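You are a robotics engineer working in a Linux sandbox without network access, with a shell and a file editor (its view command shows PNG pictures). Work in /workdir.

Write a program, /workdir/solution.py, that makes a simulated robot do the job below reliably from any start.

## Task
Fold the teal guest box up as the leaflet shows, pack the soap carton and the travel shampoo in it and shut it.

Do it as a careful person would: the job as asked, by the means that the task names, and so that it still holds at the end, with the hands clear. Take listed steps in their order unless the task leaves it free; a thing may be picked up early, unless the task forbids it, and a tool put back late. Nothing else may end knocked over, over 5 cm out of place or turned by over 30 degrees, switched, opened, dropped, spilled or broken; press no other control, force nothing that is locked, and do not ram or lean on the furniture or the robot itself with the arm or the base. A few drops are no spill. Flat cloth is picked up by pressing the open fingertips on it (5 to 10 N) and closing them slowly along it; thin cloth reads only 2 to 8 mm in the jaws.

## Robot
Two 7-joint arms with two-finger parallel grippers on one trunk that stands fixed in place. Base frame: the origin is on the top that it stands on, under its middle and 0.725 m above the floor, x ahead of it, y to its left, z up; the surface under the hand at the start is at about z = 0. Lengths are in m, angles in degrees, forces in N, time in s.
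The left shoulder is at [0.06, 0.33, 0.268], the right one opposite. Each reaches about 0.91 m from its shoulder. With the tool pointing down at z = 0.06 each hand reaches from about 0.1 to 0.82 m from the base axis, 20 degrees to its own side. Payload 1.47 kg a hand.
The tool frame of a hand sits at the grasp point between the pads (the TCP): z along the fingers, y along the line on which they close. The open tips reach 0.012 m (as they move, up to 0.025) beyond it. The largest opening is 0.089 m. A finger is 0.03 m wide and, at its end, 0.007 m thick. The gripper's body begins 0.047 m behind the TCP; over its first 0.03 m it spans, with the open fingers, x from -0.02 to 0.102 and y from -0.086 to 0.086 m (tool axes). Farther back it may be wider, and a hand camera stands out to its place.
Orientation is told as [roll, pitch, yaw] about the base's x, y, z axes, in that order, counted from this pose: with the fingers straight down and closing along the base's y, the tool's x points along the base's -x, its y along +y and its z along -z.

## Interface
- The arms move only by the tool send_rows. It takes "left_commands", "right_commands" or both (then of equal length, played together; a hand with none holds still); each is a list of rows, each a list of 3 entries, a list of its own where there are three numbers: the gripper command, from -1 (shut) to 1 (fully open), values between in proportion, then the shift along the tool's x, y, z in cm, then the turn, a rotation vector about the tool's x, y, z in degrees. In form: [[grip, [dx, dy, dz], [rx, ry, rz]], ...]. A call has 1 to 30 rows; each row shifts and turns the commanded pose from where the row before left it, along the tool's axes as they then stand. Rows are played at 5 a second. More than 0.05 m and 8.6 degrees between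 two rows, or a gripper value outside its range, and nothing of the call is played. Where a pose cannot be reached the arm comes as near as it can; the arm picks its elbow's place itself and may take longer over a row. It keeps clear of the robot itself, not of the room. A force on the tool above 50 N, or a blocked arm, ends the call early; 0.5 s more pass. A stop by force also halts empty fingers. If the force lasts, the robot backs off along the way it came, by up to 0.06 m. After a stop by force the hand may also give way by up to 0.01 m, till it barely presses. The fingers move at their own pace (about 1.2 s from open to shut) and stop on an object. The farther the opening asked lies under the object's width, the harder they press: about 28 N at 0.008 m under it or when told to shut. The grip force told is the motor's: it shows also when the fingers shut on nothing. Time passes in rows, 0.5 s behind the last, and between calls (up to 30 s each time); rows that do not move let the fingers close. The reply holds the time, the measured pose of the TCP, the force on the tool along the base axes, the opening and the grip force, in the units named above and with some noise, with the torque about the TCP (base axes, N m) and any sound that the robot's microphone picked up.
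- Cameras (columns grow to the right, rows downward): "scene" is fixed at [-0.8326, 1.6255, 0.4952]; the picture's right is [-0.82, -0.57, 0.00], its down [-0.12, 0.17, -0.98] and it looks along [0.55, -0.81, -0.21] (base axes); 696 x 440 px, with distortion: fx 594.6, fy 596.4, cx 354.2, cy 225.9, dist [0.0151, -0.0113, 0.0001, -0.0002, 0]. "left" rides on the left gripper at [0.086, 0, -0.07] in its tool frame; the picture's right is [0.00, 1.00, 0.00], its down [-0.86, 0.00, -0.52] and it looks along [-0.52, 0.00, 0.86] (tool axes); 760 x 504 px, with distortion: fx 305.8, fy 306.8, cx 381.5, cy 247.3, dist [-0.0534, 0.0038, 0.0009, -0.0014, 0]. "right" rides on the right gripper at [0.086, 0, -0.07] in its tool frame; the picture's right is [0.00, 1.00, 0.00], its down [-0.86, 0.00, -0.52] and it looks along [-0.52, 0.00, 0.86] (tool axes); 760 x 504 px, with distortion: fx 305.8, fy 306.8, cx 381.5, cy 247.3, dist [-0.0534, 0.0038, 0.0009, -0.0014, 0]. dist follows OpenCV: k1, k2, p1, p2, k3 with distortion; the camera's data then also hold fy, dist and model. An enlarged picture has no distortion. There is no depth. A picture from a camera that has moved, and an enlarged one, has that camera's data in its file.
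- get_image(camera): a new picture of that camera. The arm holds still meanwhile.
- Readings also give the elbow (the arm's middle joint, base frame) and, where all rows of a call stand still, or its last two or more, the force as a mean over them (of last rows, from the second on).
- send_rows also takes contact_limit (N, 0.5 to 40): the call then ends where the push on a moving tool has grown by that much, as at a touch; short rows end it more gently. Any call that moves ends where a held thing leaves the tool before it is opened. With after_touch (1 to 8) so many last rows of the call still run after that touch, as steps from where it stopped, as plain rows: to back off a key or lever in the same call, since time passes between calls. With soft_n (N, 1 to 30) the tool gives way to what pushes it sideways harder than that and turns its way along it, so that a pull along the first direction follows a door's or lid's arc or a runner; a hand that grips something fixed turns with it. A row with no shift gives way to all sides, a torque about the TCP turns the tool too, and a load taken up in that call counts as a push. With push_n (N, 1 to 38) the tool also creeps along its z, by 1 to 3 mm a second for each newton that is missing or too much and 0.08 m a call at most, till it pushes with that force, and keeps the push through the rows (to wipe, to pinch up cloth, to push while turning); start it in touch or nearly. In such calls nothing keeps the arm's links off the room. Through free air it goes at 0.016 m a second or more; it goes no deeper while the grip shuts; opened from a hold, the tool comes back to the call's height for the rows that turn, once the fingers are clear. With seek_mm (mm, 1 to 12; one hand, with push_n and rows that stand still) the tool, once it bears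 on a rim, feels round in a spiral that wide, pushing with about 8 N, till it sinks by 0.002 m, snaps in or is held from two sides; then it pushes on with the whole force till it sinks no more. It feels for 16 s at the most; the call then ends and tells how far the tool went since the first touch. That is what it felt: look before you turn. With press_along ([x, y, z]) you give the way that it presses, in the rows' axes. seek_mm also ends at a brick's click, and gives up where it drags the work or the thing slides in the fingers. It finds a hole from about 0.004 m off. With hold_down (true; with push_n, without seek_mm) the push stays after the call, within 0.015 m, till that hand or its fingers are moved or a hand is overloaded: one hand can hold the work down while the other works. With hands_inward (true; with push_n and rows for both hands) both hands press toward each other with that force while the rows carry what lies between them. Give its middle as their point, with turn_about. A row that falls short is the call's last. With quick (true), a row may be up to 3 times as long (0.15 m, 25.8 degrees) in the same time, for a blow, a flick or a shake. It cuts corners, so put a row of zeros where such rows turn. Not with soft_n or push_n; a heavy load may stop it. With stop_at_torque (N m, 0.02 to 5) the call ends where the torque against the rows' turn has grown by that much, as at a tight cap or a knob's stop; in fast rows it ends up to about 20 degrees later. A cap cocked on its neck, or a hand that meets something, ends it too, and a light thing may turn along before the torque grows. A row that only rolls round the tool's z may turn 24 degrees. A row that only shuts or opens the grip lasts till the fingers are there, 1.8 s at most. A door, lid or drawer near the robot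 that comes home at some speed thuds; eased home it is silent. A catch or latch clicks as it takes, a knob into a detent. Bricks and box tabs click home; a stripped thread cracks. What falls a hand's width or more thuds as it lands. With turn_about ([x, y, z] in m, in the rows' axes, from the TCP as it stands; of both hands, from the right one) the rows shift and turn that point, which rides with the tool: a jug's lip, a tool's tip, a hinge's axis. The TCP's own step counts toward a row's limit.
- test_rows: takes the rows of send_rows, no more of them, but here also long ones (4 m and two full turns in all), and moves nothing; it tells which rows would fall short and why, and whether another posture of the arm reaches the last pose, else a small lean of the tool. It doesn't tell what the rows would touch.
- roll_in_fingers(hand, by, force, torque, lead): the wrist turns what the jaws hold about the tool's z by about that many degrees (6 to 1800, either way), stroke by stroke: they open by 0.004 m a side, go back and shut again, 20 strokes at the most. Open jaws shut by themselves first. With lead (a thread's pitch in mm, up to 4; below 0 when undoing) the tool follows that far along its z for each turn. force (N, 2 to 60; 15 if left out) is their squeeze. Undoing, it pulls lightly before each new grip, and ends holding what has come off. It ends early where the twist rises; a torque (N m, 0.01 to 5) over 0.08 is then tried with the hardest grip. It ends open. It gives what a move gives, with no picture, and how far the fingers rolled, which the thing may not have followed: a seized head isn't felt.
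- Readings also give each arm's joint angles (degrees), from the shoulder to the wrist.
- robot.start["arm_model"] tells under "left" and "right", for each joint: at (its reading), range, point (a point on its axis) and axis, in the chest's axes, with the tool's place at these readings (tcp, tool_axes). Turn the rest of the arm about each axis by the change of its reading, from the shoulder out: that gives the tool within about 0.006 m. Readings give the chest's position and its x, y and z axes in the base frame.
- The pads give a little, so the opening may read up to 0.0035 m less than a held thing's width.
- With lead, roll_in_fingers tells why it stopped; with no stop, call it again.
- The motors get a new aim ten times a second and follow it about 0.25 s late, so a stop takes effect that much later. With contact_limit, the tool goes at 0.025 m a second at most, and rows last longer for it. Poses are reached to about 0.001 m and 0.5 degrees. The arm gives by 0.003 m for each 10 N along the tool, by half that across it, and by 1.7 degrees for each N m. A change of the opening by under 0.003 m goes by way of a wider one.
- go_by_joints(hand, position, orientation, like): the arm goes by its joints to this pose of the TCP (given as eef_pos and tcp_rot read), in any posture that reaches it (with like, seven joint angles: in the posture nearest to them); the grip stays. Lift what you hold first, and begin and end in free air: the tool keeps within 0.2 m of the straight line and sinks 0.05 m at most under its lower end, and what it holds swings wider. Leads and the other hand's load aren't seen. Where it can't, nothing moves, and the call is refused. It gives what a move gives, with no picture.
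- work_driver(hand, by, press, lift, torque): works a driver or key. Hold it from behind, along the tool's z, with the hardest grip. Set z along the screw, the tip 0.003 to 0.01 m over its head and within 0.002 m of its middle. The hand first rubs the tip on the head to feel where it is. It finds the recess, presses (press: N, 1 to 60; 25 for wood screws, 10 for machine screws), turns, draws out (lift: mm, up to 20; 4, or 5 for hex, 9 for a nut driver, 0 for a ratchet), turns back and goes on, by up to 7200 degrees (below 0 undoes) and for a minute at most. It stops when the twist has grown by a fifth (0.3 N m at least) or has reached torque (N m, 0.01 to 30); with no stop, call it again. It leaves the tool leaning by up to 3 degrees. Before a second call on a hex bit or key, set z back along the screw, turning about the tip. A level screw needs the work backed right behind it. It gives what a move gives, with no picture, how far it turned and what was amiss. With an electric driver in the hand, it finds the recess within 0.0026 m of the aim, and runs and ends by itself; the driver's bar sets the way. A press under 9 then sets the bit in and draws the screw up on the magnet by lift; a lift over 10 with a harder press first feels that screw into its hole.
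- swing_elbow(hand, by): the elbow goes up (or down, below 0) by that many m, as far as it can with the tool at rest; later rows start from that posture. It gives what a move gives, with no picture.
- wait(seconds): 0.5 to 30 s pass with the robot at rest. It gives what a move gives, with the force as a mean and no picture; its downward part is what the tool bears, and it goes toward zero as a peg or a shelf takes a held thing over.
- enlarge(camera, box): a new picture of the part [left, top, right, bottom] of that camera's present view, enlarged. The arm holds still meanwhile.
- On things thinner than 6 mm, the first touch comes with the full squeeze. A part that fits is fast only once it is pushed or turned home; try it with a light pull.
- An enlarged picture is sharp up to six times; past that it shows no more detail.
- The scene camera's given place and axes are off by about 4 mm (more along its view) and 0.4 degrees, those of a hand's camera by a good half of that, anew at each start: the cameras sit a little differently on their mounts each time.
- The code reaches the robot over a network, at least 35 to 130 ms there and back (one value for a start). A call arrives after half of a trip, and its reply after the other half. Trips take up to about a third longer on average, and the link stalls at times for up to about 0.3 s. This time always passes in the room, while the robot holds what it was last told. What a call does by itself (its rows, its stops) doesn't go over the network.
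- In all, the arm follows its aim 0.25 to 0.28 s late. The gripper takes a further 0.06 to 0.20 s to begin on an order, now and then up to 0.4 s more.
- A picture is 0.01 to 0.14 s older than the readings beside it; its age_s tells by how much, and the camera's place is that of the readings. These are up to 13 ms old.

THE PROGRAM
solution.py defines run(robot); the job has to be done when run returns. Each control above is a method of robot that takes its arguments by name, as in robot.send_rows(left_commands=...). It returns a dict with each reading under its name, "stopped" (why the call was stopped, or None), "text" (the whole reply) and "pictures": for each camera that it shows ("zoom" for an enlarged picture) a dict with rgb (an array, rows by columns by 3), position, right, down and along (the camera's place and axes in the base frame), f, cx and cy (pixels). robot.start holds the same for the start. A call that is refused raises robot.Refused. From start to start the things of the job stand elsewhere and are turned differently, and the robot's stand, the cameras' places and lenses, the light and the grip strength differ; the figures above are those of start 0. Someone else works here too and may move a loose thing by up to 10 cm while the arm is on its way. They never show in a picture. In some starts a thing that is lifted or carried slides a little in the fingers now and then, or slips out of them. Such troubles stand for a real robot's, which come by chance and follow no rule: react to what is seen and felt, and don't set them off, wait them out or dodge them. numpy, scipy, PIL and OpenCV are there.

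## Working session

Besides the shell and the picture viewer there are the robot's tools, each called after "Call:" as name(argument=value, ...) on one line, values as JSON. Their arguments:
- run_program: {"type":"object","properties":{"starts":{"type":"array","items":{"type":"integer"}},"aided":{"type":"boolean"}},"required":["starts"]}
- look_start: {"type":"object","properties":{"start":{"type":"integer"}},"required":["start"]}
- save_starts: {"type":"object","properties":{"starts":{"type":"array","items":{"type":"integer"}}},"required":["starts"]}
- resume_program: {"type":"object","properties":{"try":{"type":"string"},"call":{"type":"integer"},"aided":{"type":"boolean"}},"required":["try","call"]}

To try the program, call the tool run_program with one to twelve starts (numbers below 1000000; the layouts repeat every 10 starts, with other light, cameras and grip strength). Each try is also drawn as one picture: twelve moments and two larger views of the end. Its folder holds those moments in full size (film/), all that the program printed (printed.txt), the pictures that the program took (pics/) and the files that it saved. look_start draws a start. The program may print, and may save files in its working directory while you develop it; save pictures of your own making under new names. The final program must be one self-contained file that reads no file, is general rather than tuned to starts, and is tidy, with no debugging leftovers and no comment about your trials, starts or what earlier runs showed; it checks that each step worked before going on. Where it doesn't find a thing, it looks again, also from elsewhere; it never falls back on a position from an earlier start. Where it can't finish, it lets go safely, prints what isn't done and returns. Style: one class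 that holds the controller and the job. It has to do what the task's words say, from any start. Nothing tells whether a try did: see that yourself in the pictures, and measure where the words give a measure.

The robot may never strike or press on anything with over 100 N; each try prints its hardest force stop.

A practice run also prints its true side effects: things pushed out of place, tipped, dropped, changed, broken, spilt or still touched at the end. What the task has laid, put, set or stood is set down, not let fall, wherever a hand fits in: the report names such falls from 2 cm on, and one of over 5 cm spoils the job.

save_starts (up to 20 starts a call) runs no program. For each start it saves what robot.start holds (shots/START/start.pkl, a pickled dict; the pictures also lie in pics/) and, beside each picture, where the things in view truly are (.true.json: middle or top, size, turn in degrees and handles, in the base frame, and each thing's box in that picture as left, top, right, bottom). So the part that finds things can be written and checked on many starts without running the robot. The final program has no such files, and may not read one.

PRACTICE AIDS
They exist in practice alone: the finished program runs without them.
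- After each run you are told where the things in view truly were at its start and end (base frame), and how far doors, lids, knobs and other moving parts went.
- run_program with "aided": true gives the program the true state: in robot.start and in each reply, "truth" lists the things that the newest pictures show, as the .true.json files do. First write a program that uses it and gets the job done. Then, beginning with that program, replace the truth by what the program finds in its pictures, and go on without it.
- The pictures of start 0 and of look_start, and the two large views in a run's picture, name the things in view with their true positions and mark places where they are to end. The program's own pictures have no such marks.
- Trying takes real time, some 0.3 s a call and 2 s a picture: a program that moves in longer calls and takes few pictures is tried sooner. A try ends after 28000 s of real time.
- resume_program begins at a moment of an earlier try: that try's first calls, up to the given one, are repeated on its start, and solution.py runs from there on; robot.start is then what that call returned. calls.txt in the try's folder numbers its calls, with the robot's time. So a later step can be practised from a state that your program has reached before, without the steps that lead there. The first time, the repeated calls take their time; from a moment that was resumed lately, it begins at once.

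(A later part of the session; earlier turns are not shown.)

```bash
cd /workdir; cat dev/src/00_head.py dev/src/10_arms.py
```

```text
"""Folds the teal guest box from its flat blank, packs soap and shampoo, and shuts it.

World lengths are in metres. Places on the box are in millimetres in the box's own frame:
u to its right, v towards the lid, z up, from the middle of its floor.
"""
from collections import namedtuple

import cv2
import numpy as np
from scipy.optimize import least_squares
from scipy.spatial.transform import Rotation

HANDS = ("left", "right")
SIDE = {"left": 1, "right": -1}
OTHER = {"left": "right", "right": "left"}
X, Y, Z = np.eye(3)
OPEN = 0.089
FINGER = 0.03               # a finger's width
ROW_TIME = 0.2
FRONT_LIMIT = 0.37          # the blank stays behind this x: the leaflet or the table's edge is there
DRAG_FOLLOWS = 0.68         # the share of a dragging stroke that the blank follows
PRELOAD = 0.0025
FLAT_WORK, FRONT_WORK, BOX_WORK = 0.19, 0.26, 0.29      # x of the box's middle at three stages of the job
# Card springs back: how far each kind of flap is creased, and the angles between which it has to rest then.
CREASES = {"front": (160, 81, 100), "front ear": (168, 80, 100), "back ear": (161, 83, 100),
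           "inner": (176, 70, 105), "wing": (166, 84, 105)}
HELD = 10                   # the lid leans this far from upright while its wings are creased
AJAR = 57                   # the lid leans this far from upright while its tuck flap is bent in
ITEMS = {"soap": (0.082, 0.052, 0.024), "shampoo": (0.103, 0.042, 0.022)}
ELBOW_ROOM = 0.425          # the elbows stay this near the middle: a wall may stand beside an arm
MOST_SWING = 44             # the arm does not keep its elbow swung farther than this
HAND_OUTLINE = np.array([(x, side * y, z) for side in (1, 0, -1) for x, y, z in (
    (0.015, 0.055, 0.012), (-0.015, 0.055, 0.012), (0.02, 0.086, -0.05), (-0.02, 0.086, -0.05), (0.11, 0.025, -0.08),
    (-0.058, 0.022, -0.1), (0.03, 0.03, -0.2), (-0.03, 0.03, -0.2))])
POLE = (np.array([0.0, 0.0, 0.1]), np.array([-0.1, 0.0, 0.7]))

# A hand's state: the point midway between the fingertips, the tool's axes, and the opening.
Pose = namedtuple("Pose", "tip axes gap")


# A panel of the flat blank: what it hangs on, a point of that crease, the way out from it, its outline.
Panel = namedtuple("Panel", "parent crease out outline")
CARD = 1.9
HALF_U, HALF_V, WALL, EAR = 90.6, 58.3, 58.3, 54.5


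def draw_blank():
    def both_sides(half):
        return half + [(-u, v) for u, v in half[::-1]]

    notch = [(10.5 * np.cos(a), -117 + 10.5 * np.sin(a)) for a in (1.3, 0.8, 0.4, 0.0)]
    corner = [(58 + 20 * np.cos(a), 264 + 20 * np.sin(a)) for a in np.linspace(0, np.pi / 2, 5)]
    blank = {
        "floor": Panel(None, (0, 0), (0, 1), both_sides([(90.6, -58.3), (90.6, 58.3)])),
        "front": Panel("floor", (0, -58.3), (0, -1), both_sides(notch + [(88.5, -117), (88.5, -58.3)])),
        "back": Panel("floor", (0, 58.3), (0, 1), both_sides([(88.5, 58.3), (88.5, 116.3)])),
        "lid": Panel("back", (0, 116.3), (0, 1), both_sides([(82.5, 116.3), (82.5, 231)])),
        "tuck": Panel("lid", (0, 231), (0, 1), both_sides([(78, 231)] + corner)),
    }
    ear = [(88.5, 60.5), (138, 61), (143, 65), (143, 98.5), (118, 112.5), (88.5, 114.5)]
    wing = [(82.5, 119.5), (92, 121), (101, 126), (110, 134), (122, 151), (132, 168), (132, 209), (82.5, 227)]
    for side in (1, -1):
        for name, parent, crease, outline in (
                ("front ear", "front", (88.5, -82), [(u, -v) for u, v in ear]),
                ("back ear", "back", (88.5, 82), ear),
                ("outer", "floor", (90.6, 0), [(90.6, -59.5), (148.9, -59.5), (148.9, 59.5), (90.6, 59.5)]),
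                ("rim", ("outer", side), (148.9, 0), [(148.9, -59.5), (153.6, -56), (153.6, 56), (148.9, 59.5)]),
                ("inner", ("rim", side), (153.6, 0), [(153.6, -56), (210.5, -53), (210.5, 53), (153.6, 56)]),
                ("wing", "lid", (82.5, 185), wing)):
            blank[name, side] = Panel(parent, (side * crease[0], crease[1]), (side, 0),
                                      [(side * u, v) for u, v in outline][::side])
    return {name: Panel(p.parent, np.r_[p.crease, CARD / 2], np.r_[p.out, 0.0],
                        np.c_[p.outline, np.full(len(p.outline), CARD / 2)]) for name, p in blank.items()}


BLANK = draw_blank()


class Failed(Exception):
    """A step did not work and may be tried again."""


class GiveUp(Exception):
    """A step did not work, even when tried again."""


def turn(axis, degrees):
    axis = np.asarray(axis, float)
    return Rotation.from_rotvec(axis / np.linalg.norm(axis) * np.radians(degrees)).as_matrix()


def unit(vector):
    return np.asarray(vector, float) / np.linalg.norm(vector)


def heading(vector):
    return np.degrees(np.arctan2(vector[1], vector[0]))


def wrap(degrees):
    return (degrees + 180.0) % 360.0 - 180.0


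def cosd(degrees):
    return np.cos(np.radians(degrees))


def sind(degrees):
    return np.sin(np.radians(degrees))


def tool(camera, fingers=-Z):
    """Tool axes with the fingers pointing along `fingers` and the camera on the side `camera`."""
    z = unit(fingers)
    x = unit(camera - z * np.dot(camera, z))
    return np.column_stack([x, np.cross(z, x), z])


def finger_length(gap):
    """How far the fingertips reach beyond the TCP; they swing forward as they shut."""
    return np.sqrt(0.0546 ** 2 - (gap / 2 - 0.0089) ** 2) - 0.0293


def tcp_of(pose):
    return pose.tip - pose.axes[:, 2] * finger_length(pose.gap)


def lifted(pose, height):
    return pose._replace(tip=pose.tip + Z * height)


def stand_off(normal):
    """How far (mm) the axis of shut fingers is from a card that they touch; `normal` is in the tool's x, y."""
    x, y = np.abs(normal)
    return CARD / 2 + max(15 * x + 4 * y, 6 * x + 12.5 * y)


def kind(name):
    return name if isinstance(name, str) else name[0]


def springs_back_to(degrees):
    return 0.6 * (degrees - 12)


class Job:
    def __init__(self, robot):
        self.robot = robot
        self.reply = robot.start
        self.arm_model = robot.start["arm_model"]
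        self.chest = np.array(robot.start["chest position"])
        self.aim = {hand: self.measured(hand) for hand in HANDS}
        self.room = {hand: max(ELBOW_ROOM, SIDE[hand] * self.aim[hand].tip[1]) for hand in HANDS}
        self.work_y = 0.025 * np.sign(self.room["left"] - self.room["right"])
        for hand in HANDS:
            self.room[hand] += max(0.0, self.crowding(hand, self.joints(hand))[0])
        self.centre, self.axes = None, None
        self.folds = dict.fromkeys(BLANK, 0.0)
        self.items, self.no_good = {}, []
        self.dbg_init()  #dbg

    # ------------------------------------------------------------------ readings

    def measured(self, hand, gap=None):
        gap = self.width(hand) if gap is None else gap
        axes = Rotation.from_euler("xyz", self.reply[hand + "_tcp_rot"], degrees=True).as_matrix() @ tool(-X)
        return Pose(np.array(self.reply[hand + "_eef_pos"]) + axes[:, 2] * finger_length(gap), axes, gap)

    def width(self, hand):
        return float(np.clip(self.reply[hand + "_gripper_width"], 0.0, OPEN))

    def force(self, hand):
        return np.array(self.reply[hand + "_ft_force"])

    def joints(self, hand):
        return np.array(self.reply[hand + "_joint angles"], float)

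    def resync(self, hand):
        """After a touch the commanded pose is known only roughly, till the next move by joints."""
        self.aim[hand] = self.measured(hand, self.aim[hand].gap)

    # ------------------------------------------------------------------ the arms' postures

    def shoulder(self, hand):
        return self.chest + self.arm_model[hand]["point"][0]

    def chain(self, hand, joints):
        """TCP, tool axes, and a point and the direction of each joint's axis."""
        model = self.arm_model[hand]
        own_axes = np.array(model["axis"]) / np.linalg.norm(model["axis"], axis=1)[:, None]
        steps = Rotation.from_rotvec(own_axes * np.radians(joints - np.array(model["at"]))[:, None]).as_matrix()
        frame, origin, points, axes = np.eye(3), self.chest, [], []
        for point, axis, step in zip(np.array(model["point"]), own_axes, steps):
            points.append(origin + frame @ point)
            axes.append(frame @ axis)
            origin, frame = origin + frame @ (point - step @ point), frame @ step
        return origin + frame @ model["tcp"], frame @ np.array(model["tool_axes"]).T, np.array(points), np.array(axes)

    def crowding(self, hand, joints):
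        """By how much (m) the arm reaches towards a wall, the camera pole or a joint's end."""
        tcp, _, points, axes = self.chain(hand, joints)
        room = max(self.room[hand], SIDE[hand] * tcp[1])
        across = abs(axes[3][1])
        elbow = SIDE[hand] * points[3][1] + 0.1 * across + 0.05 * np.sqrt(1.0 - min(across, 1.0) ** 2)
        upper_arm = SIDE[hand] * (0.25 * points[1][1] + 0.75 * points[2][1]) + 0.05
        limbs = np.array([points[2], points[3], (points[3] + points[4]) / 2, points[4]]) - POLE[0]
        along = unit(POLE[1] - POLE[0])
        from_pole = np.linalg.norm(limbs - np.outer(limbs @ along, along), axis=1)
        low, high = np.array(self.arm_model[hand]["range"]).T
        ends = (np.maximum(low - joints, joints - high) + 4.0) * 0.002
        behind = -0.1 - 0.8 * max(points[3][2] - 0.35, 0.0) - points[3][0]
        line = unit(points[5] - points[1])
        sideways = unit(np.cross(Z, line)) @ unit(np.cross(np.cross(line, points[3] - points[1]), line))
        swung = 0.3 * (abs(sideways) - sind(MOST_SWING))
        folded = 0.205 - np.linalg.norm((points[6] - points[0])[:2])
        twisted = 0.0003 * (abs(joints[2]) - 90)
        return np.r_[elbow - room, upper_arm - room, behind, swung, [0.11, 0.14, 0.09, 0.09] - from_pole, folded, twisted, ends]

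    def solve(self, hand, joints, pose, steps, aside=None):
        """The posture at `pose` that takes the least motion, or has the elbow `aside` m out of the arm's plane."""
        for _ in range(steps):
            tcp, frame, points, axes = self.chain(hand, joints)
            error = np.r_[tcp_of(pose) - tcp, Rotation.from_matrix(pose.axes @ frame.T).as_rotvec()]
            jacobian = np.vstack([np.cross(axes, tcp - points).T, axes.T])
            if aside is not None:
                inward = SIDE[hand] * unit(np.cross(points[5] - points[1], Z))
                error = np.r_[error, aside - inward @ (points[3] - points[1])]
                jacobian = np.vstack([jacobian, np.cross(axes, points[3] - points) @ inward * (np.arange(7) < 3)])
            step = np.degrees(jacobian.T @ np.linalg.solve(jacobian @ jacobian.T + 1e-5 * np.eye(len(error)), error))
            joints = joints + step * min(1.0, 25 / np.abs(step).max(initial=1e-9))
        return joints

    def worst_crowding(self, hand, joints, poses):
        """The most that the arm is crowded as rows lead it through the poses."""
        worst = -1.0
        for pose in poses:
            joints = self.solve(hand, joints, pose, 2)
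            worst = max(worst, self.crowding(hand, joints).max())
        missed = np.linalg.norm(self.chain(hand, joints)[0] - tcp_of(poses[-1]))
        return worst if missed < 0.003 else worst + 1.0

    def wrist_angle(self, hand, pose):
        """The camera's bearing from the arm's own plane; the wrist cannot turn through 180 degrees."""
        upright = Rotation.align_vectors([-Z], [pose.axes[:, 2]])[0].as_matrix() @ pose.axes
        return wrap(heading(upright[:, 0]) - heading(pose.tip - self.shoulder(hand)))

    def best_posture(self, hand, poses):
        """The crowding, and an elbow-up posture at the first pose swung as far as all the poses need."""
        bearing = -SIDE[hand] * heading(poses[0].tip - self.shoulder(hand))
        seed = np.array([bearing, -10.0, 0.0, 140.0, 0.0, 50.0, SIDE[hand] * self.wrist_angle(hand, poses[0])])
        upright, found = self.solve(hand, seed, poses[0], 10, 0.0), []
        for offsets in ((0.0, 0.03, 0.06, 0.09, 0.12, 0.15, 0.18), (-0.04, -0.08, -0.12)):
            joints = upright
            for aside in offsets:
                joints = self.solve(hand, joints, poses[0], 6, aside)
                if abs(joints[2]) > 90:
                    joints = joints * [1, -1, 1, 1, 1, 1, 1] + [180, 0, 180, 0, 0, 0, 0]
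                joints[::2] = wrap(joints[::2])
                found.append((self.worst_crowding(hand, joints, poses), joints))
                if found[-1][0] < -0.005:
                    return found[-1]
        return min(found, key=lambda option: option[0])

    # ------------------------------------------------------------------ moving

    def play(self, paths, **options):
        """Plays {hand: [Pose, ...]}, a row for each pose. Returns why it stopped, or None."""
        count = max(len(path) for path in paths.values())
        paths = {hand: list(path) + [path[-1]] * (count - len(path)) for hand, path in paths.items()}
        for first in range(0, count, 30):
            commands = {}
            for hand, path in paths.items():
                rows = commands[hand + "_commands"] = []
                for pose in path[first:first + 30]:
                    last = self.aim[hand]
                    shift = 100 * last.axes.T @ (tcp_of(pose) - tcp_of(last))
                    twist = Rotation.from_matrix(last.axes.T @ pose.axes).as_rotvec(degrees=True)
                    rows.append([float(np.clip(2 * pose.gap / OPEN - 1, -1, 1)), shift.tolist(), twist.tolist()])
                    self.aim[hand] = pose
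            self.reply = self.robot.send_rows(**commands, **options)
            self.dbg_row(paths, options)  #dbg
            if self.reply["stopped"] or "push_n" in options:
                for hand in paths:
                    self.resync(hand)
            if self.reply["stopped"]:
                return self.reply["stopped"]
        return None

    @staticmethod
    def line(start, goals, speed=0.2, spin=40.0):
        """Rows along straight lines from `start` through the poses `goals`."""
        path = []
        for goal in goals:
            twist = Rotation.from_matrix(start.axes.T @ goal.axes).as_rotvec()
            angle = np.linalg.norm(twist)
            length = np.linalg.norm(goal.tip - start.tip)
            swing = length + 0.025 * angle + abs(finger_length(goal.gap) - finger_length(start.gap))
            time = max(length / speed, swing / 0.24, np.degrees(angle) / spin, abs(goal.gap - start.gap) / 0.07)
            count = max(1, int(np.ceil(time / ROW_TIME - 1e-6)))
            for share in np.arange(1, count + 1) / count:
                path.append(Pose(start.tip + (goal.tip - start.tip) * share,
                                 start.axes @ Rotation.from_rotvec(twist * share).as_matrix(),
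                                 start.gap + (goal.gap - start.gap) * share))
            start = goal
        return path

    def move(self, hand, *goals, speed=0.2, spin=40.0, **options):
        return self.play({hand: self.line(self.aim[hand], goals, speed, spin)}, **options)

    def shifted(self, hand, by):
        return self.aim[hand]._replace(tip=self.aim[hand].tip + by)

    def set_gap(self, hand, gap):
        """Opens or shuts the fingers with their tips staying at their height."""
        goal = self.aim[hand]._replace(gap=gap)
        return self.play({hand: self.line(self.aim[hand], [goal]) + [goal] * 2})

    def rise(self, hand, height):
        """Lifts the fingertips straight up to at least `height`."""
        if self.aim[hand].tip[2] < height - 0.002:
            self.move(hand, self.shifted(hand, Z * (height - self.aim[hand].tip[2])))
        self.true_up(hand)

    def true_up(self, hand):
        """In free air: takes out what touches and rows that fell short have left of an error."""
        aim, now = self.aim[hand], self.measured(hand, self.aim[hand].gap)
        twist = Rotation.from_matrix(aim.axes.T @ now.axes).magnitude()
        if np.linalg.norm(aim.tip - now.tip) + 0.05 * twist > 0.0018:
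            self.by_joints(hand, aim, self.joints(hand))

    def level_path(self, hand, goal):
        """Rows to `goal` that pass round the arm's own base and turn the wrist the way it can go."""
        start, shoulder = self.aim[hand], self.shoulder(hand)
        wrist = [self.wrist_angle(hand, pose) for pose in (start, goal)]
        bearing = [heading(pose.tip - shoulder) for pose in (start, goal)]
        reach = [np.linalg.norm((pose.tip - shoulder)[:2]) for pose in (start, goal)]
        yaw = wrist[1] - wrist[0] + bearing[1] - bearing[0]
        lean = Rotation.from_matrix(start.axes.T @ turn(Z, -yaw) @ goal.axes).as_rotvec()
        stages = []
        for share in np.linspace(0, 1, 2 + int(max(abs(yaw), 3 * abs(bearing[1] - bearing[0])) / 40))[1:]:
            tip = start.tip + (goal.tip - start.tip) * share
            outward = (tip - shoulder) * [1, 1, 0]
            tip = tip + unit(outward) * max(0.0, min(0.26, *reach) - np.linalg.norm(outward))
            axes = turn(Z, yaw * share) @ start.axes @ Rotation.from_rotvec(lean * share).as_matrix()
            stages.append(Pose(tip, axes, goal.gap))
        return self.line(start._replace(gap=goal.gap), stages)

    def by_joints(self, hand, pose, posture):
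        """Goes to the pose in the posture nearest to `posture`. False if the arm finds no way."""
        orientation = Rotation.from_matrix(pose.axes @ tool(-X).T).as_euler("xyz", degrees=True)
        try:
            self.reply = self.robot.go_by_joints(hand=hand, position=tcp_of(pose).tolist(),
                                                 orientation=orientation.tolist(), like=posture.tolist())
        except self.robot.Refused:
            self.log('   <refused', hand, pose.tip)  #dbg
            return False
        self.aim[hand] = pose
        self.dbg_row({hand: [pose]}, {"joints": posture.round()})  #dbg
        return True

    def joint_route(self, hand, across, posture):
        """Stations on or above the rows `across`, with postures, between which the arm sags and swings out least."""
        routes, now = [], self.joints(hand)
        allowed = max(0.0, *(self.crowding(hand, joints).max() for joints in (now, posture)))
        for count, anew in ((1, False), (2, False), (2, True), (3, False), (3, True), (5, False), (5, True)):
            stations = [lifted(across[max(len(across) * k // count - 1, 0)], 0.01) for k in range(1, count)]
            postures = [self.best_posture(hand, [station])[1] if anew else
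                        self.solve(hand, now + (posture - now) * (k + 1) / count, station, 6)
                        for k, station in enumerate(stations)] + [posture]
            passed = [first + share * (second - first) for first, second in zip([now] + postures, postures)
                      for share in (0.25, 0.5, 0.75, 1.0)]
            lowest = min(self.chain(hand, joints)[0][2] for joints in passed)
            sag = min(tcp_of(self.aim[hand])[2], tcp_of(across[-1])[2]) - lowest
            trouble = max(sag - 0.008, max(self.crowding(hand, joints).max() for joints in passed) - allowed - 0.006)
            routes.append((max(trouble, 0.0) + 0.001 * count, sag, list(zip(stations + across[-1:], postures))))
            if trouble < 0.002:
                break
        self.log('   <route', hand, [round(float(route[0]), 3) for route in routes])  #dbg
        return min(routes, key=lambda route: route[0])[1:]

    def travel(self, hand, goal, height, then=()):
        """Up to `height`, across, and down to `goal`, in a posture that also suits the poses `then`."""
        self.rise(hand, height)
        above = goal._replace(tip=np.r_[goal.tip[:2], max(height, goal.tip[2])])
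        across = self.level_path(hand, above)
        down = self.line(above, [goal]) if above.tip[2] > goal.tip[2] else []
        last = then[-1] if then else goal
        ahead = down + self.line(goal, [*then, last._replace(tip=np.r_[last.tip[:2], max(height, 0.1, last.tip[2])])])
        if self.worst_crowding(hand, self.joints(hand), across + ahead) < 0.002:
            stopped = self.play({hand: across + down})
        else:
            if abs(self.aim[hand].gap - goal.gap) > 0.001:
                self.play({hand: self.line(self.aim[hand], [self.aim[hand]._replace(gap=goal.gap)])})
            posture = self.best_posture(hand, [above] + ahead)[1]
            sag, route = self.joint_route(hand, across, posture)
            if sag > 0.02 and height < 0.15:
                return self.travel(hand, goal, height + max(sag, 0.04), then)
            arrived = [self.by_joints(hand, *station) for station in route][-1]
            if not arrived:
                detour = Pose(np.array([0.29, SIDE[hand] * 0.3, max(0.2, height)]), tool(X), goal.gap)
                self.by_joints(hand, detour, self.best_posture(hand, [detour])[1])
                if not self.by_joints(hand, above, posture):
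                    raise Failed(f"the {hand} arm finds no way")
            stopped = self.reply["stopped"] or (self.play({hand: down}) if down else None)
        if stopped or np.linalg.norm(self.measured(hand, goal.gap).tip - goal.tip) > 0.006:
            self.resync(hand)
            raise Failed(f"the {hand} arm did not get where it was sent")

    def park(self, hand):
        side = SIDE[hand]
        self.travel(hand, Pose(np.array([0.29, side * 0.25, 0.12]), tool(side * Y), self.aim[hand].gap), 0.1)

    def touch_down(self, hand, floor=-0.003, speed=0.015):
        """Lowers the hand gently till it touches, but no lower than `floor`. True at a touch."""
        last = self.aim[hand]
        stopped = self.move(hand, self.shifted(hand, Z * (floor - last.tip[2])), speed=speed, contact_limit=3)
        self.aim[hand] = last._replace(tip=np.r_[last.tip[:2], self.aim[hand].tip[2]])
        return bool(stopped)

    def press_against(self, hand, direction, most, force=6.0):
        """Steps along the table till an edge pushes back with `force`. False if none does within `most`."""
        gone, table = 0.0, self.measured(hand).tip[2]
        while gone < most:
            bearing, risen = max(self.force(hand)[2], 0.0), self.measured(hand).tip[2] - table
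            missing = force + np.dot(self.force(hand), direction) + 0.5 * bearing
            if missing < 0 and risen < 0.0006:
                return True
            step = np.clip(missing * 0.0004, 0.0006 * (missing > 0), 0.0025)
            sink = min(risen, 0.001) if risen >= 0.0006 else -0.0003 * max(bearing - 3.5, 0.0)
            self.play({hand: [self.shifted(hand, direction * step - Z * sink)] * 3})
            gone += max(step, 0.001)
        return missing < 2

    def hold_down(self, hand, point, axes, force=18, height=0.09):
        """Pins the card to the table with shut fingers; the push stays till the hand is moved."""
        self.travel(hand, Pose(point + Z * 0.008, axes, 0.0), height)
        self.touch_down(hand)
        for _ in range(3):
            if not self.play({hand: [self.aim[hand]] * 5}, push_n=force, hold_down=True):
                break

    def ease(self, hand, points):
        """How far (m) points lie inside the part of the table where an upright hand works easily."""
        points = np.asarray(points)[..., :2]
        own, other = (np.linalg.norm(points - self.shoulder(h)[:2], axis=-1) for h in (hand, OTHER[hand]))
        nearest = 0.25 if self.room[hand] < 0.55 else 0.22
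        return np.minimum.reduce([own - nearest, 0.6 - own, other - 0.22, np.linalg.norm(points, axis=-1) - 0.14,
                                  points[..., 0] - 0.11, 0.33 - points[..., 0]])

    def body_clearance(self, pose):
        """How far (m) a hand stays from the arms' bases and the camera pole."""
        outline = tcp_of(pose) + HAND_OUTLINE @ pose.axes.T
        bases = [np.linalg.norm((outline - self.shoulder(hand))[:, :2], axis=1).min() - 0.065 for hand in HANDS]
        return min(*bases, np.linalg.norm(outline[:, :2] - [0.015, 0.0], axis=1).min() - 0.05)

    def make_room(self, hand, *points):
        """Parks the other hand if it is near the way of this one to the points."""
        side, other = SIDE[hand], self.aim[OTHER[hand]].tip
        if other[0] > 0.1 and min(side * (point[1] - other[1]) for point in points) < 0.17:
            self.park(OTHER[hand])
```

```bash
cd /workdir; cat dev/src/20_card.py dev/src/30_look.py dev/src/40_flat.py
```

```text
    # ------------------------------------------------------------------ the box's shape

    def at(self, u, v, z=0.0):
        return self.centre + self.axes @ np.array([u, v, z]) / 1000

    def set_frame(self, centre, yaw):
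        self.centre, self.axes = np.array([centre[0], centre[1], 0.0]), turn(Z, yaw)

    def placements(self, folds):
        """For each panel, the turn and the shift that take it from the flat blank to its folded place."""
        placed = {None: (np.eye(3), np.zeros(3))}
        for name, panel in BLANK.items():
            frame, origin = placed[panel.parent]
            step = turn(np.cross(panel.out, Z), folds[name])
            placed[name] = frame @ step, origin + frame @ (panel.crease - step @ panel.crease)
        return placed

    def corners(self):
        """All corners of all panels, in metres from the box's middle along its own axes."""
        placed = self.placements(self.folds)
        return np.vstack([panel.outline @ placed[name][0].T + placed[name][1] for name, panel in BLANK.items()]) / 1000

    def swung(self, pose, name, degrees):
        """A pose carried along by a panel as it folds on by `degrees`."""
        frame, origin = self.placements(self.folds)[BLANK[name].parent]
        pivot = self.at(*(frame @ BLANK[name].crease + origin))
        step = turn(self.axes @ frame @ np.cross(BLANK[name].out, Z), degrees)
        return Pose(pivot + step @ (pose.tip - pivot), step @ pose.axes, pose.gap)

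    def on_panel(self, name, point, axes=np.eye(3), folds=None):
        """A pose given on the flat blank, where its panel takes it; `folds` overrides some angles."""
        frame, origin = self.placements({**self.folds, **(folds or {})})[name]
        return Pose(self.at(*(frame @ point + origin)), self.axes @ frame @ axes, 0.0)

    def lies_flat(self, name):
        return name is None or (self.folds[name] < 5 and self.lies_flat(BLANK[name].parent))

    def on_flat_card(self, points):
        """Whether each point lies well inside the big panels that are flat on the table."""
        u, v, _ = (1000 * (points - self.centre) @ self.axes).T
        nearest = -90 if self.lies_flat("front") else -35
        inside = (abs(u) < 65) & (v > nearest) & (v < 255)
        for side in (1, -1):
            if self.lies_flat(("inner", side)):
                inside |= (side * u > 0) & (side * u < 185) & (abs(v) < 35)
        return inside

    def flat_spots(self):
        spots = np.array([self.at(u, v, CARD) for u in range(-180, 181, 20) for v in range(-85, 251, 15)])
        return spots[self.on_flat_card(spots)]

    # ------------------------------------------------------------------ looking

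    def check_box(self, hand):
        """Looks at the box just before touching it, and gives the step up if it has been moved."""
        before = [self.at(u, v) for u in (-150, 150) for v in (-100, 100)]
        self.look(hand)
        after = [self.at(u, v) for u in (-150, 150) for v in (-100, 100)]
        if np.linalg.norm(np.subtract(after, before), axis=1).max() > 0.015:
            raise Failed("the box is not where it was")

    def check_item(self, hand, name):
        centre, yaw = self.items[name]
        self.look(hand)
        turned = wrap(2 * (self.items[name][1] - yaw)) / 2
        self.items[name] = self.items[name][0], yaw + turned
        if np.linalg.norm(self.items[name][0] - centre) > 0.025 or abs(turned) > 15:
            raise Failed(f"the {name} is not where it was")

    def overview(self, hand):
        pose = Pose(np.array([0.31, self.centre[1], 0.25]), tool(X), OPEN)
        self.make_room(hand, pose.tip)
        self.travel(hand, pose, 0.25)
        self.look(hand)

    def survey(self):
        for place, camera in (((0.3, 0.16, 0.24), lambda side: X), ((0.29, 0.14, 0.21), lambda side: side * Y)):
            for hand in sorted(HANDS, key=lambda hand: SIDE[hand] * self.aim[hand].tip[1]):
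                pose = Pose(np.array(place) * [1, SIDE[hand], 1], tool(camera(SIDE[hand])), OPEN)
                self.travel(hand, pose, self.aim[hand].tip[2])
            for hand in HANDS:
                self.look(hand)
        for hand in HANDS:
            if self.room[hand] > 0.6:
                self.travel(hand, Pose(np.array([0.29, SIDE[hand] * 0.48, 0.26]), tool(X), OPEN), 0.26)
                self.look(hand)

    # ------------------------------------------------------------------ creasing the flat blank

    def drag(self, shift):
        """One stroke with open fingertips pressed on the blank, which follows them only part of the way."""
        spots, plans = self.flat_spots(), []
        for share in (1.0, 0.7, 0.4):
            stroke = share * unit(shift) * min(np.linalg.norm(shift) / DRAG_FOLLOWS, 0.17)
            for hand in HANDS:
                axes = tool(SIDE[hand] * Y + X)
                stays_on = np.all([self.on_flat_card(spots + slip * stroke + across * axes[:, 1])
                                   for slip in (0, 1 - DRAG_FOLLOWS) for across in (-0.04, 0.04)], axis=0)
                ease = np.minimum(self.ease(hand, spots), self.ease(hand, spots + stroke))
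                off_middle = np.linalg.norm(spots - self.at(0, 50), axis=1)
                merit = np.minimum(ease, 0.01) + 0.02 * share - 0.03 * off_middle + stays_on
                plans.append((merit.max(), hand, Pose(spots[merit.argmax()] + Z * 0.01, axes, OPEN), stroke))
        _, hand, start, stroke = max(plans, key=lambda plan: plan[0])
        self.make_room(hand, start.tip, start.tip + stroke)
        self.travel(hand, lifted(start, 0.09), 0.08, then=[start, start._replace(tip=start.tip + stroke)])
        self.check_box(hand)
        self.move(hand, start)
        self.touch_down(hand)
        self.move(hand, self.shifted(hand, -Z * 0.005), self.shifted(hand, stroke - Z * 0.005), speed=0.025)
        self.centre = self.centre + DRAG_FOLLOWS * stroke
        self.rise(hand, 0.1)
        self.look(hand)

    def crease(self, name):
        """A point under the crease of a flap that lies on the table, the way out, and the flap's length."""
        panel = BLANK[name]
        out = self.axes @ panel.out
        beside_notch = (-20 if out[1] > 0 else 20) * (name == "front")
        return (self.at(panel.crease[0] + beside_notch, panel.crease[1]), out,
                np.max((panel.outline - panel.crease) @ panel.out) / 1000)

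    def levering_spots(self, name):
        """The hand that levers a flap up, where it starts, and the spots in line where the other may hold."""
        crease, out, length = self.crease(name)
        hand = "left" if out[1] > 0 else "right"
        return hand, crease + out * (length + FINGER / 2 + 0.006), crease - np.outer([0.15, 0.11, 0.07], out)

    def first_handle(self):
        """The flap that is easiest to raise as a handle, and the shift of the blank that this needs, if any."""
        steps = np.arange(-0.4, 0.401, 0.01)
        shifts = np.array([(x, y, 0.0) for x in steps for y in steps])
        lengths, plans = np.linalg.norm(shifts, axis=1), []
        front = self.centre[0] + (self.corners() @ self.axes.T)[:, 0].max()
        for name in ("front", ("back ear", 1), ("back ear", -1)):
            if name == "front" and abs(wrap(heading(self.axes[:, 0]) - 90)) > 75:
                continue
            hand, start, held = self.levering_spots(name)
            ease = np.minimum.reduce([self.ease(hand, start + shifts), self.ease(hand, self.crease(name)[0] + shifts),
                                      self.ease(OTHER[hand], held[-1] + shifts),
                                      max(FRONT_LIMIT, front) - front - shifts[:, 0] + 0.01])
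            merit = np.minimum(ease, 0.02) - 0.06 * lengths + 0.02 * (name == "front")
            near_enough = ease[lengths.argmin()] > min(ease[merit.argmax()] - 0.015, -0.003)
            plans.append((merit.max(), name, None if near_enough else shifts[merit.argmax()]))
        return max(plans, key=lambda plan: plan[0])[1:]

    def holding_spot(self, name):
        hand, _, held = self.levering_spots(name)
        held = held[self.on_flat_card(held)]
        return held[np.minimum(self.ease(OTHER[hand], held), 0.0).argmax()]

    def pusher_poses(self, name, places):
        """The pushing hand with its fingertips' inner edge at each (reach from the crease, height)."""
        crease, out, _ = self.crease(name)
        hand, start, _ = self.levering_spots(name)
        along = np.cross(Z, out)
        away = along * np.sign(np.dot(along, start - self.shoulder(hand)))
        upright = turn(np.cross(Z, away), np.clip(-400 * self.ease(hand, start), 0, 12)) @ tool(out)
        holder, poses = np.dot(crease - self.holding_spot(name), out), []
        for reach, height in places:
            most = 28 if reach >= 0 else min(28, max(0, heading([-reach, height]) - 4))
            axes = turn(along, np.clip((0.13 - holder - reach - FINGER / 2) / 0.0017, 0, most)) @ upright
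            poses.append(Pose(crease + out * reach + Z * height + axes[:, 0] * FINGER / 2, axes, 0.0))
        return poses

    def pushing_path(self, name, angle):
        """Where the pusher starts, and its way under a lifted flap and over with it to `angle`."""
        length = self.crease(name)[2]
        radius, half = length - 0.02, CARD / 2000
        angles = np.linspace(90, angle, 2 + int((angle - 90) / 10))
        poses = self.pusher_poses(name, [(length + 0.006, 0.006), (length * cosd(35), 0.012),
                                         (length * cosd(62), length * sind(62) - 0.009)]
                                  + [(radius * cosd(a) + half * sind(a), radius * sind(a) + half * (1 - cosd(a)))
                                     for a in angles])
        if name == "front":
            aside = SIDE[self.levering_spots(name)[0]] * 0.098 * self.axes[:, 0]
            poses[4:] = [pose._replace(tip=pose.tip + aside) for pose in poses[4:]]
        return poses[0], poses[1:]

    def lever(self, hand, name):
        """Presses the fingertips against a flat flap's cut edge and swings it up by friction."""
        _, out, length = self.crease(name)
        self.touch_down(hand, floor=-0.002)
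        if self.press_against(hand, -out, 0.022):
            radius = length - PRELOAD
            arc = self.pusher_poses(name, [(radius * cosd(a), radius * sind(a)) for a in np.r_[0:20:1.5, 20:65:3]])
            offset = self.aim[hand].tip - arc[0].tip
            self.play({hand: [pose._replace(tip=pose.tip + offset) for pose in arc[1:]]})
            self.move(hand, *self.pusher_poses(name, [(length * 0.8, length), (length + 0.01, length * 0.7)]), speed=0.1)
        self.rise(hand, 0.03)

    def fold_flap(self, name, angle):
        """Shut fingers lift a flap off the table, get under it and push it over; the other hand holds the blank."""
        hand, start, _ = self.levering_spots(name)
        holder, length = OTHER[hand], self.crease(name)[2]
        outside, over = self.pushing_path(name, angle)
        self.make_room(hand, start)
        self.travel(hand, lifted(outside, 0.07), 0.07, then=[outside, *over])
        self.check_box(hand)
        outside, over = self.pushing_path(name, angle)
        if np.linalg.norm(self.aim[holder].tip - self.holding_spot(name)) > 0.01:
            self.hold_down(holder, self.holding_spot(name), tool(SIDE[holder] * Y))
        self.move(hand, outside)
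        if self.folds[name] < 12:
            self.lever(hand, name)
            self.move(hand, outside, speed=0.1)
        if not self.move(hand, *over, over[-1], over[-1], speed=0.05):
            self.peek('pushed', holder)  #dbg
            self.move(hand, *over[-2:1:-1], speed=0.08)
        self.move(hand, *self.pusher_poses(name, [(length * 0.8, length * 0.8)]), lifted(outside, 0.07), speed=0.12)
        self.true_up(hand)
        self.folds[name] = springs_back_to(angle)
        self.look(hand)

    def crease_till_it_stays(self, name, fold):
        """Creases a flap with `fold(name, angle)`, a little farther each time, till it rests high enough."""
        angle, least, most = CREASES[kind(name)]

        def once():
            nonlocal angle
            fold(name, angle)
            if least - 20 < self.folds[name] < least:
                angle = min(angle + (least + 4 - self.folds[name]) / 0.6, 178)

        self.repeat(once, lambda: self.folds[name] >= least, f"the {kind(name)} flap does not stay up", tries=5)

    def pinch(self, hand, pose, then=(), gap=0.05):
        """Comes down along the fingers over a standing flap and shuts on it."""
        above = Pose(pose.tip - pose.axes[:, 2] * 0.06, pose.axes, gap)
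        self.travel(hand, above, max(0.08, above.tip[2]), then=[pose, *then])
        self.check_box(hand)
        self.move(hand, pose._replace(gap=gap), speed=0.1)
        self.grip_card(hand)

    def grip_card(self, hand):
        self.set_gap(hand, 0.0)
        if self.width(hand) < 0.0008:
            raise Failed("the fingers missed the card")
        if self.force(hand)[2] > 3:
            self.move(hand, self.shifted(hand, min(self.force(hand)[2] * 0.0003, 0.005) * Z))

    def let_go(self, hand, gap=0.035, flap=None):
        """Opens and draws back. An upright `flap` is first led back towards its resting angle."""
        if flap:
            self.move(hand, self.swung(self.aim[hand], flap, self.resting_lean(flap)), spin=25)
        self.set_gap(hand, gap)
        self.move(hand, self.shifted(hand, -self.aim[hand].axes[:, 2] * 0.06), speed=0.12)

    def resting_lean(self, name):
        return np.clip(self.folds[name] - 90, -25, 0)

    def carried_poses(self, grasp, centre, yaw):
        """The hand's poses that slide the blank to a new place, keeping it behind the table's front."""
        corners, swing = self.corners(), wrap(yaw - heading(self.axes[:, 0]))
        tip, axes = self.axes.T @ (grasp.tip - self.centre), self.axes.T @ grasp.axes
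        options = []
        for by in (swing, swing - 360 * np.sign(swing)):
            end = centre + turn(Z, yaw) @ tip
            poses = []
            for share in np.linspace(0, 1, 3 + int(abs(by) / 10))[1:]:
                frame = turn(Z, yaw - by * (1 - share))
                middle = (1 - share) * self.at(0, 70) + share * (centre + turn(Z, yaw) @ Y * 0.07)
                place = middle + frame @ (tip - Y * 0.07)
                place[0] -= max(0.0, place[0] + ((corners - tip) @ frame.T)[:, 0].max() - FRONT_LIMIT) * (share < 1)
                poses.append(Pose(place + Z * 0.001, frame @ axes, 0.0))
            options.append(poses[:-1] + [poses[-1]._replace(tip=end + Z * 0.001)])
        return options

    def handle_grasps(self, name):
        if name == "front":
            places, along = [self.at(u, -HALF_V, 29) for u in (-55, 0, 55)], self.axes[:, 0]
        else:
            places, along = [self.at(name[1] * 88.5, 85, 25)], self.axes[:, 1]
        return [(hand, Pose(place, tool(camera), 0.0)) for hand in HANDS for place in places for camera in (along, -along)]

    def carry(self, name, x):
        """Takes a raised flap in the fingers and slides the blank by it to `x`, the lid towards the robot."""
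        centre, plans = np.array([x, self.work_y, 0.0]), []
        for hand in HANDS:
            self.rise(hand, 0.08)
        for hand, grasp in self.handle_grasps(name):
            for poses in self.carried_poses(grasp, centre, 90):
                poses = [self.swung(grasp, name, self.resting_lean(name)), grasp] + poses
                merit = self.ease(hand, [pose.tip for pose in poses]).min()
                if merit > -0.05 and len(poses) < 26:
                    merit = min(merit, -self.best_posture(hand, poses)[0])
                else:
                    merit -= 1
                plans.append((min(merit, 0.01) - 0.0003 * len(poses), hand, poses))
        merit, hand, poses = max(plans, key=lambda plan: plan[0])
        self.log('   <carry', hand, merit, len(poses))  #dbg
        self.make_room(hand, *[pose.tip for pose in poses])
        self.pinch(hand, poses[0], poses[1:], gap=0.06)
        raised = self.aim[hand].tip[2] - poses[0].tip[2]
        self.move(hand, *[lifted(pose, raised) for pose in poses[1:]], lifted(poses[-1], raised - 0.001), speed=0.08, spin=25)
        self.set_frame(centre, 90)
        self.let_go(hand, 0.05, name if name == "front" else None)
        self.look(hand)

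    def stands_at(self, x, within=0.012):
        return (np.linalg.norm(self.centre[:2] - [x, self.work_y]) < within
                and abs(wrap(heading(self.axes[:, 0]) - 90)) < 300 * within)

    def raise_a_handle(self):
        """One step towards a creased front wall: drag the blank, raise a flap, or turn the blank by one."""
        for ear in (("back ear", 1), ("back ear", -1)):
            if self.folds[ear] > 40 and self.folds["front"] < 12 and not self.stands_at(FLAT_WORK, 0.025):
                return self.carry(ear, FLAT_WORK)
        name, shift = self.first_handle()
        if shift is not None and not self.stands_at(FLAT_WORK, 0.025):
            return self.drag(shift)
        if name == "front" or self.stands_at(FLAT_WORK, 0.025):
            return self.crease_till_it_stays("front", self.fold_flap)
        self.fold_flap(name, 108)

    def crease_front_wall(self):
        self.repeat(self.raise_a_handle, lambda: self.folds["front"] >= CREASES["front"][1],
                    "the front wall could not be raised", tries=12)

    def bring_to(self, x):
        self.repeat(lambda: self.carry("front", x), lambda: self.stands_at(x), "the blank could not be slid into place")

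    def front_grasp(self, side):
        return Pose(self.at(side * 60, -HALF_V, 29), tool(side * self.axes[:, 0]), 0.0)

    def sweep_front_ear(self, name, angle):
        """One hand holds the front wall upright while the other creases its ear right round against it."""
        side, poses = name[1], []
        hand, holder = HANDS[side < 0], HANDS[side > 0]
        upright, lean = self.front_grasp(-side), self.resting_lean("front")
        self.make_room(holder, upright.tip)
        self.pinch(holder, self.swung(upright, "front", lean), [upright])
        self.move(holder, self.swung(self.aim[holder], "front", -lean), spin=25)
        for reached in np.linspace(min(self.folds[name], 70) - 15, angle, 16):
            along, normal = np.array([cosd(reached), sind(reached)]), np.array([sind(reached), -cosd(reached)])
            u, v = np.array([88.5, -HALF_V]) + 27 * along + stand_off(normal) * normal
            poses.append(Pose(self.at(side * u, v, 20), tool(side * self.axes[:, 0]), 0.0))
        back = [pose for pose in poses[-2::-1] if np.dot(pose.tip - self.at(side * 112, 0), side * self.axes[:, 0]) < 0]
        back.append(Pose(self.at(side * 128, -38, 20), poses[0].axes, 0.0))
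        self.travel(hand, poses[0], 0.08, then=poses + back)
        self.move(hand, *poses[1:], speed=0.06)
        self.peek('swept', hand)  #dbg
        self.move(hand, *back, speed=0.06)
        self.rise(hand, 0.08)
        self.folds[name] = springs_back_to(angle)
        if self.folds["front ear", -side] > 60:
            self.move(holder, self.shifted(holder, X * (BOX_WORK - self.centre[0])), speed=0.06)
            self.centre[0] = BOX_WORK
        self.let_go(holder, 0.04, "front")
        self.look(holder)

    def crease_front_ears(self):
        self.bring_to(FRONT_WORK)
        for side in (1, -1):
            self.crease_till_it_stays(("front ear", side), self.sweep_front_ear)

    def crease_side_flaps(self):
        for side in (1, -1):
            for flap in ("back ear", "inner"):
                self.bring_to(BOX_WORK)
                self.crease_till_it_stays((flap, side), self.fold_flap)
        for hand in HANDS:
            self.rise(hand, 0.08)
```

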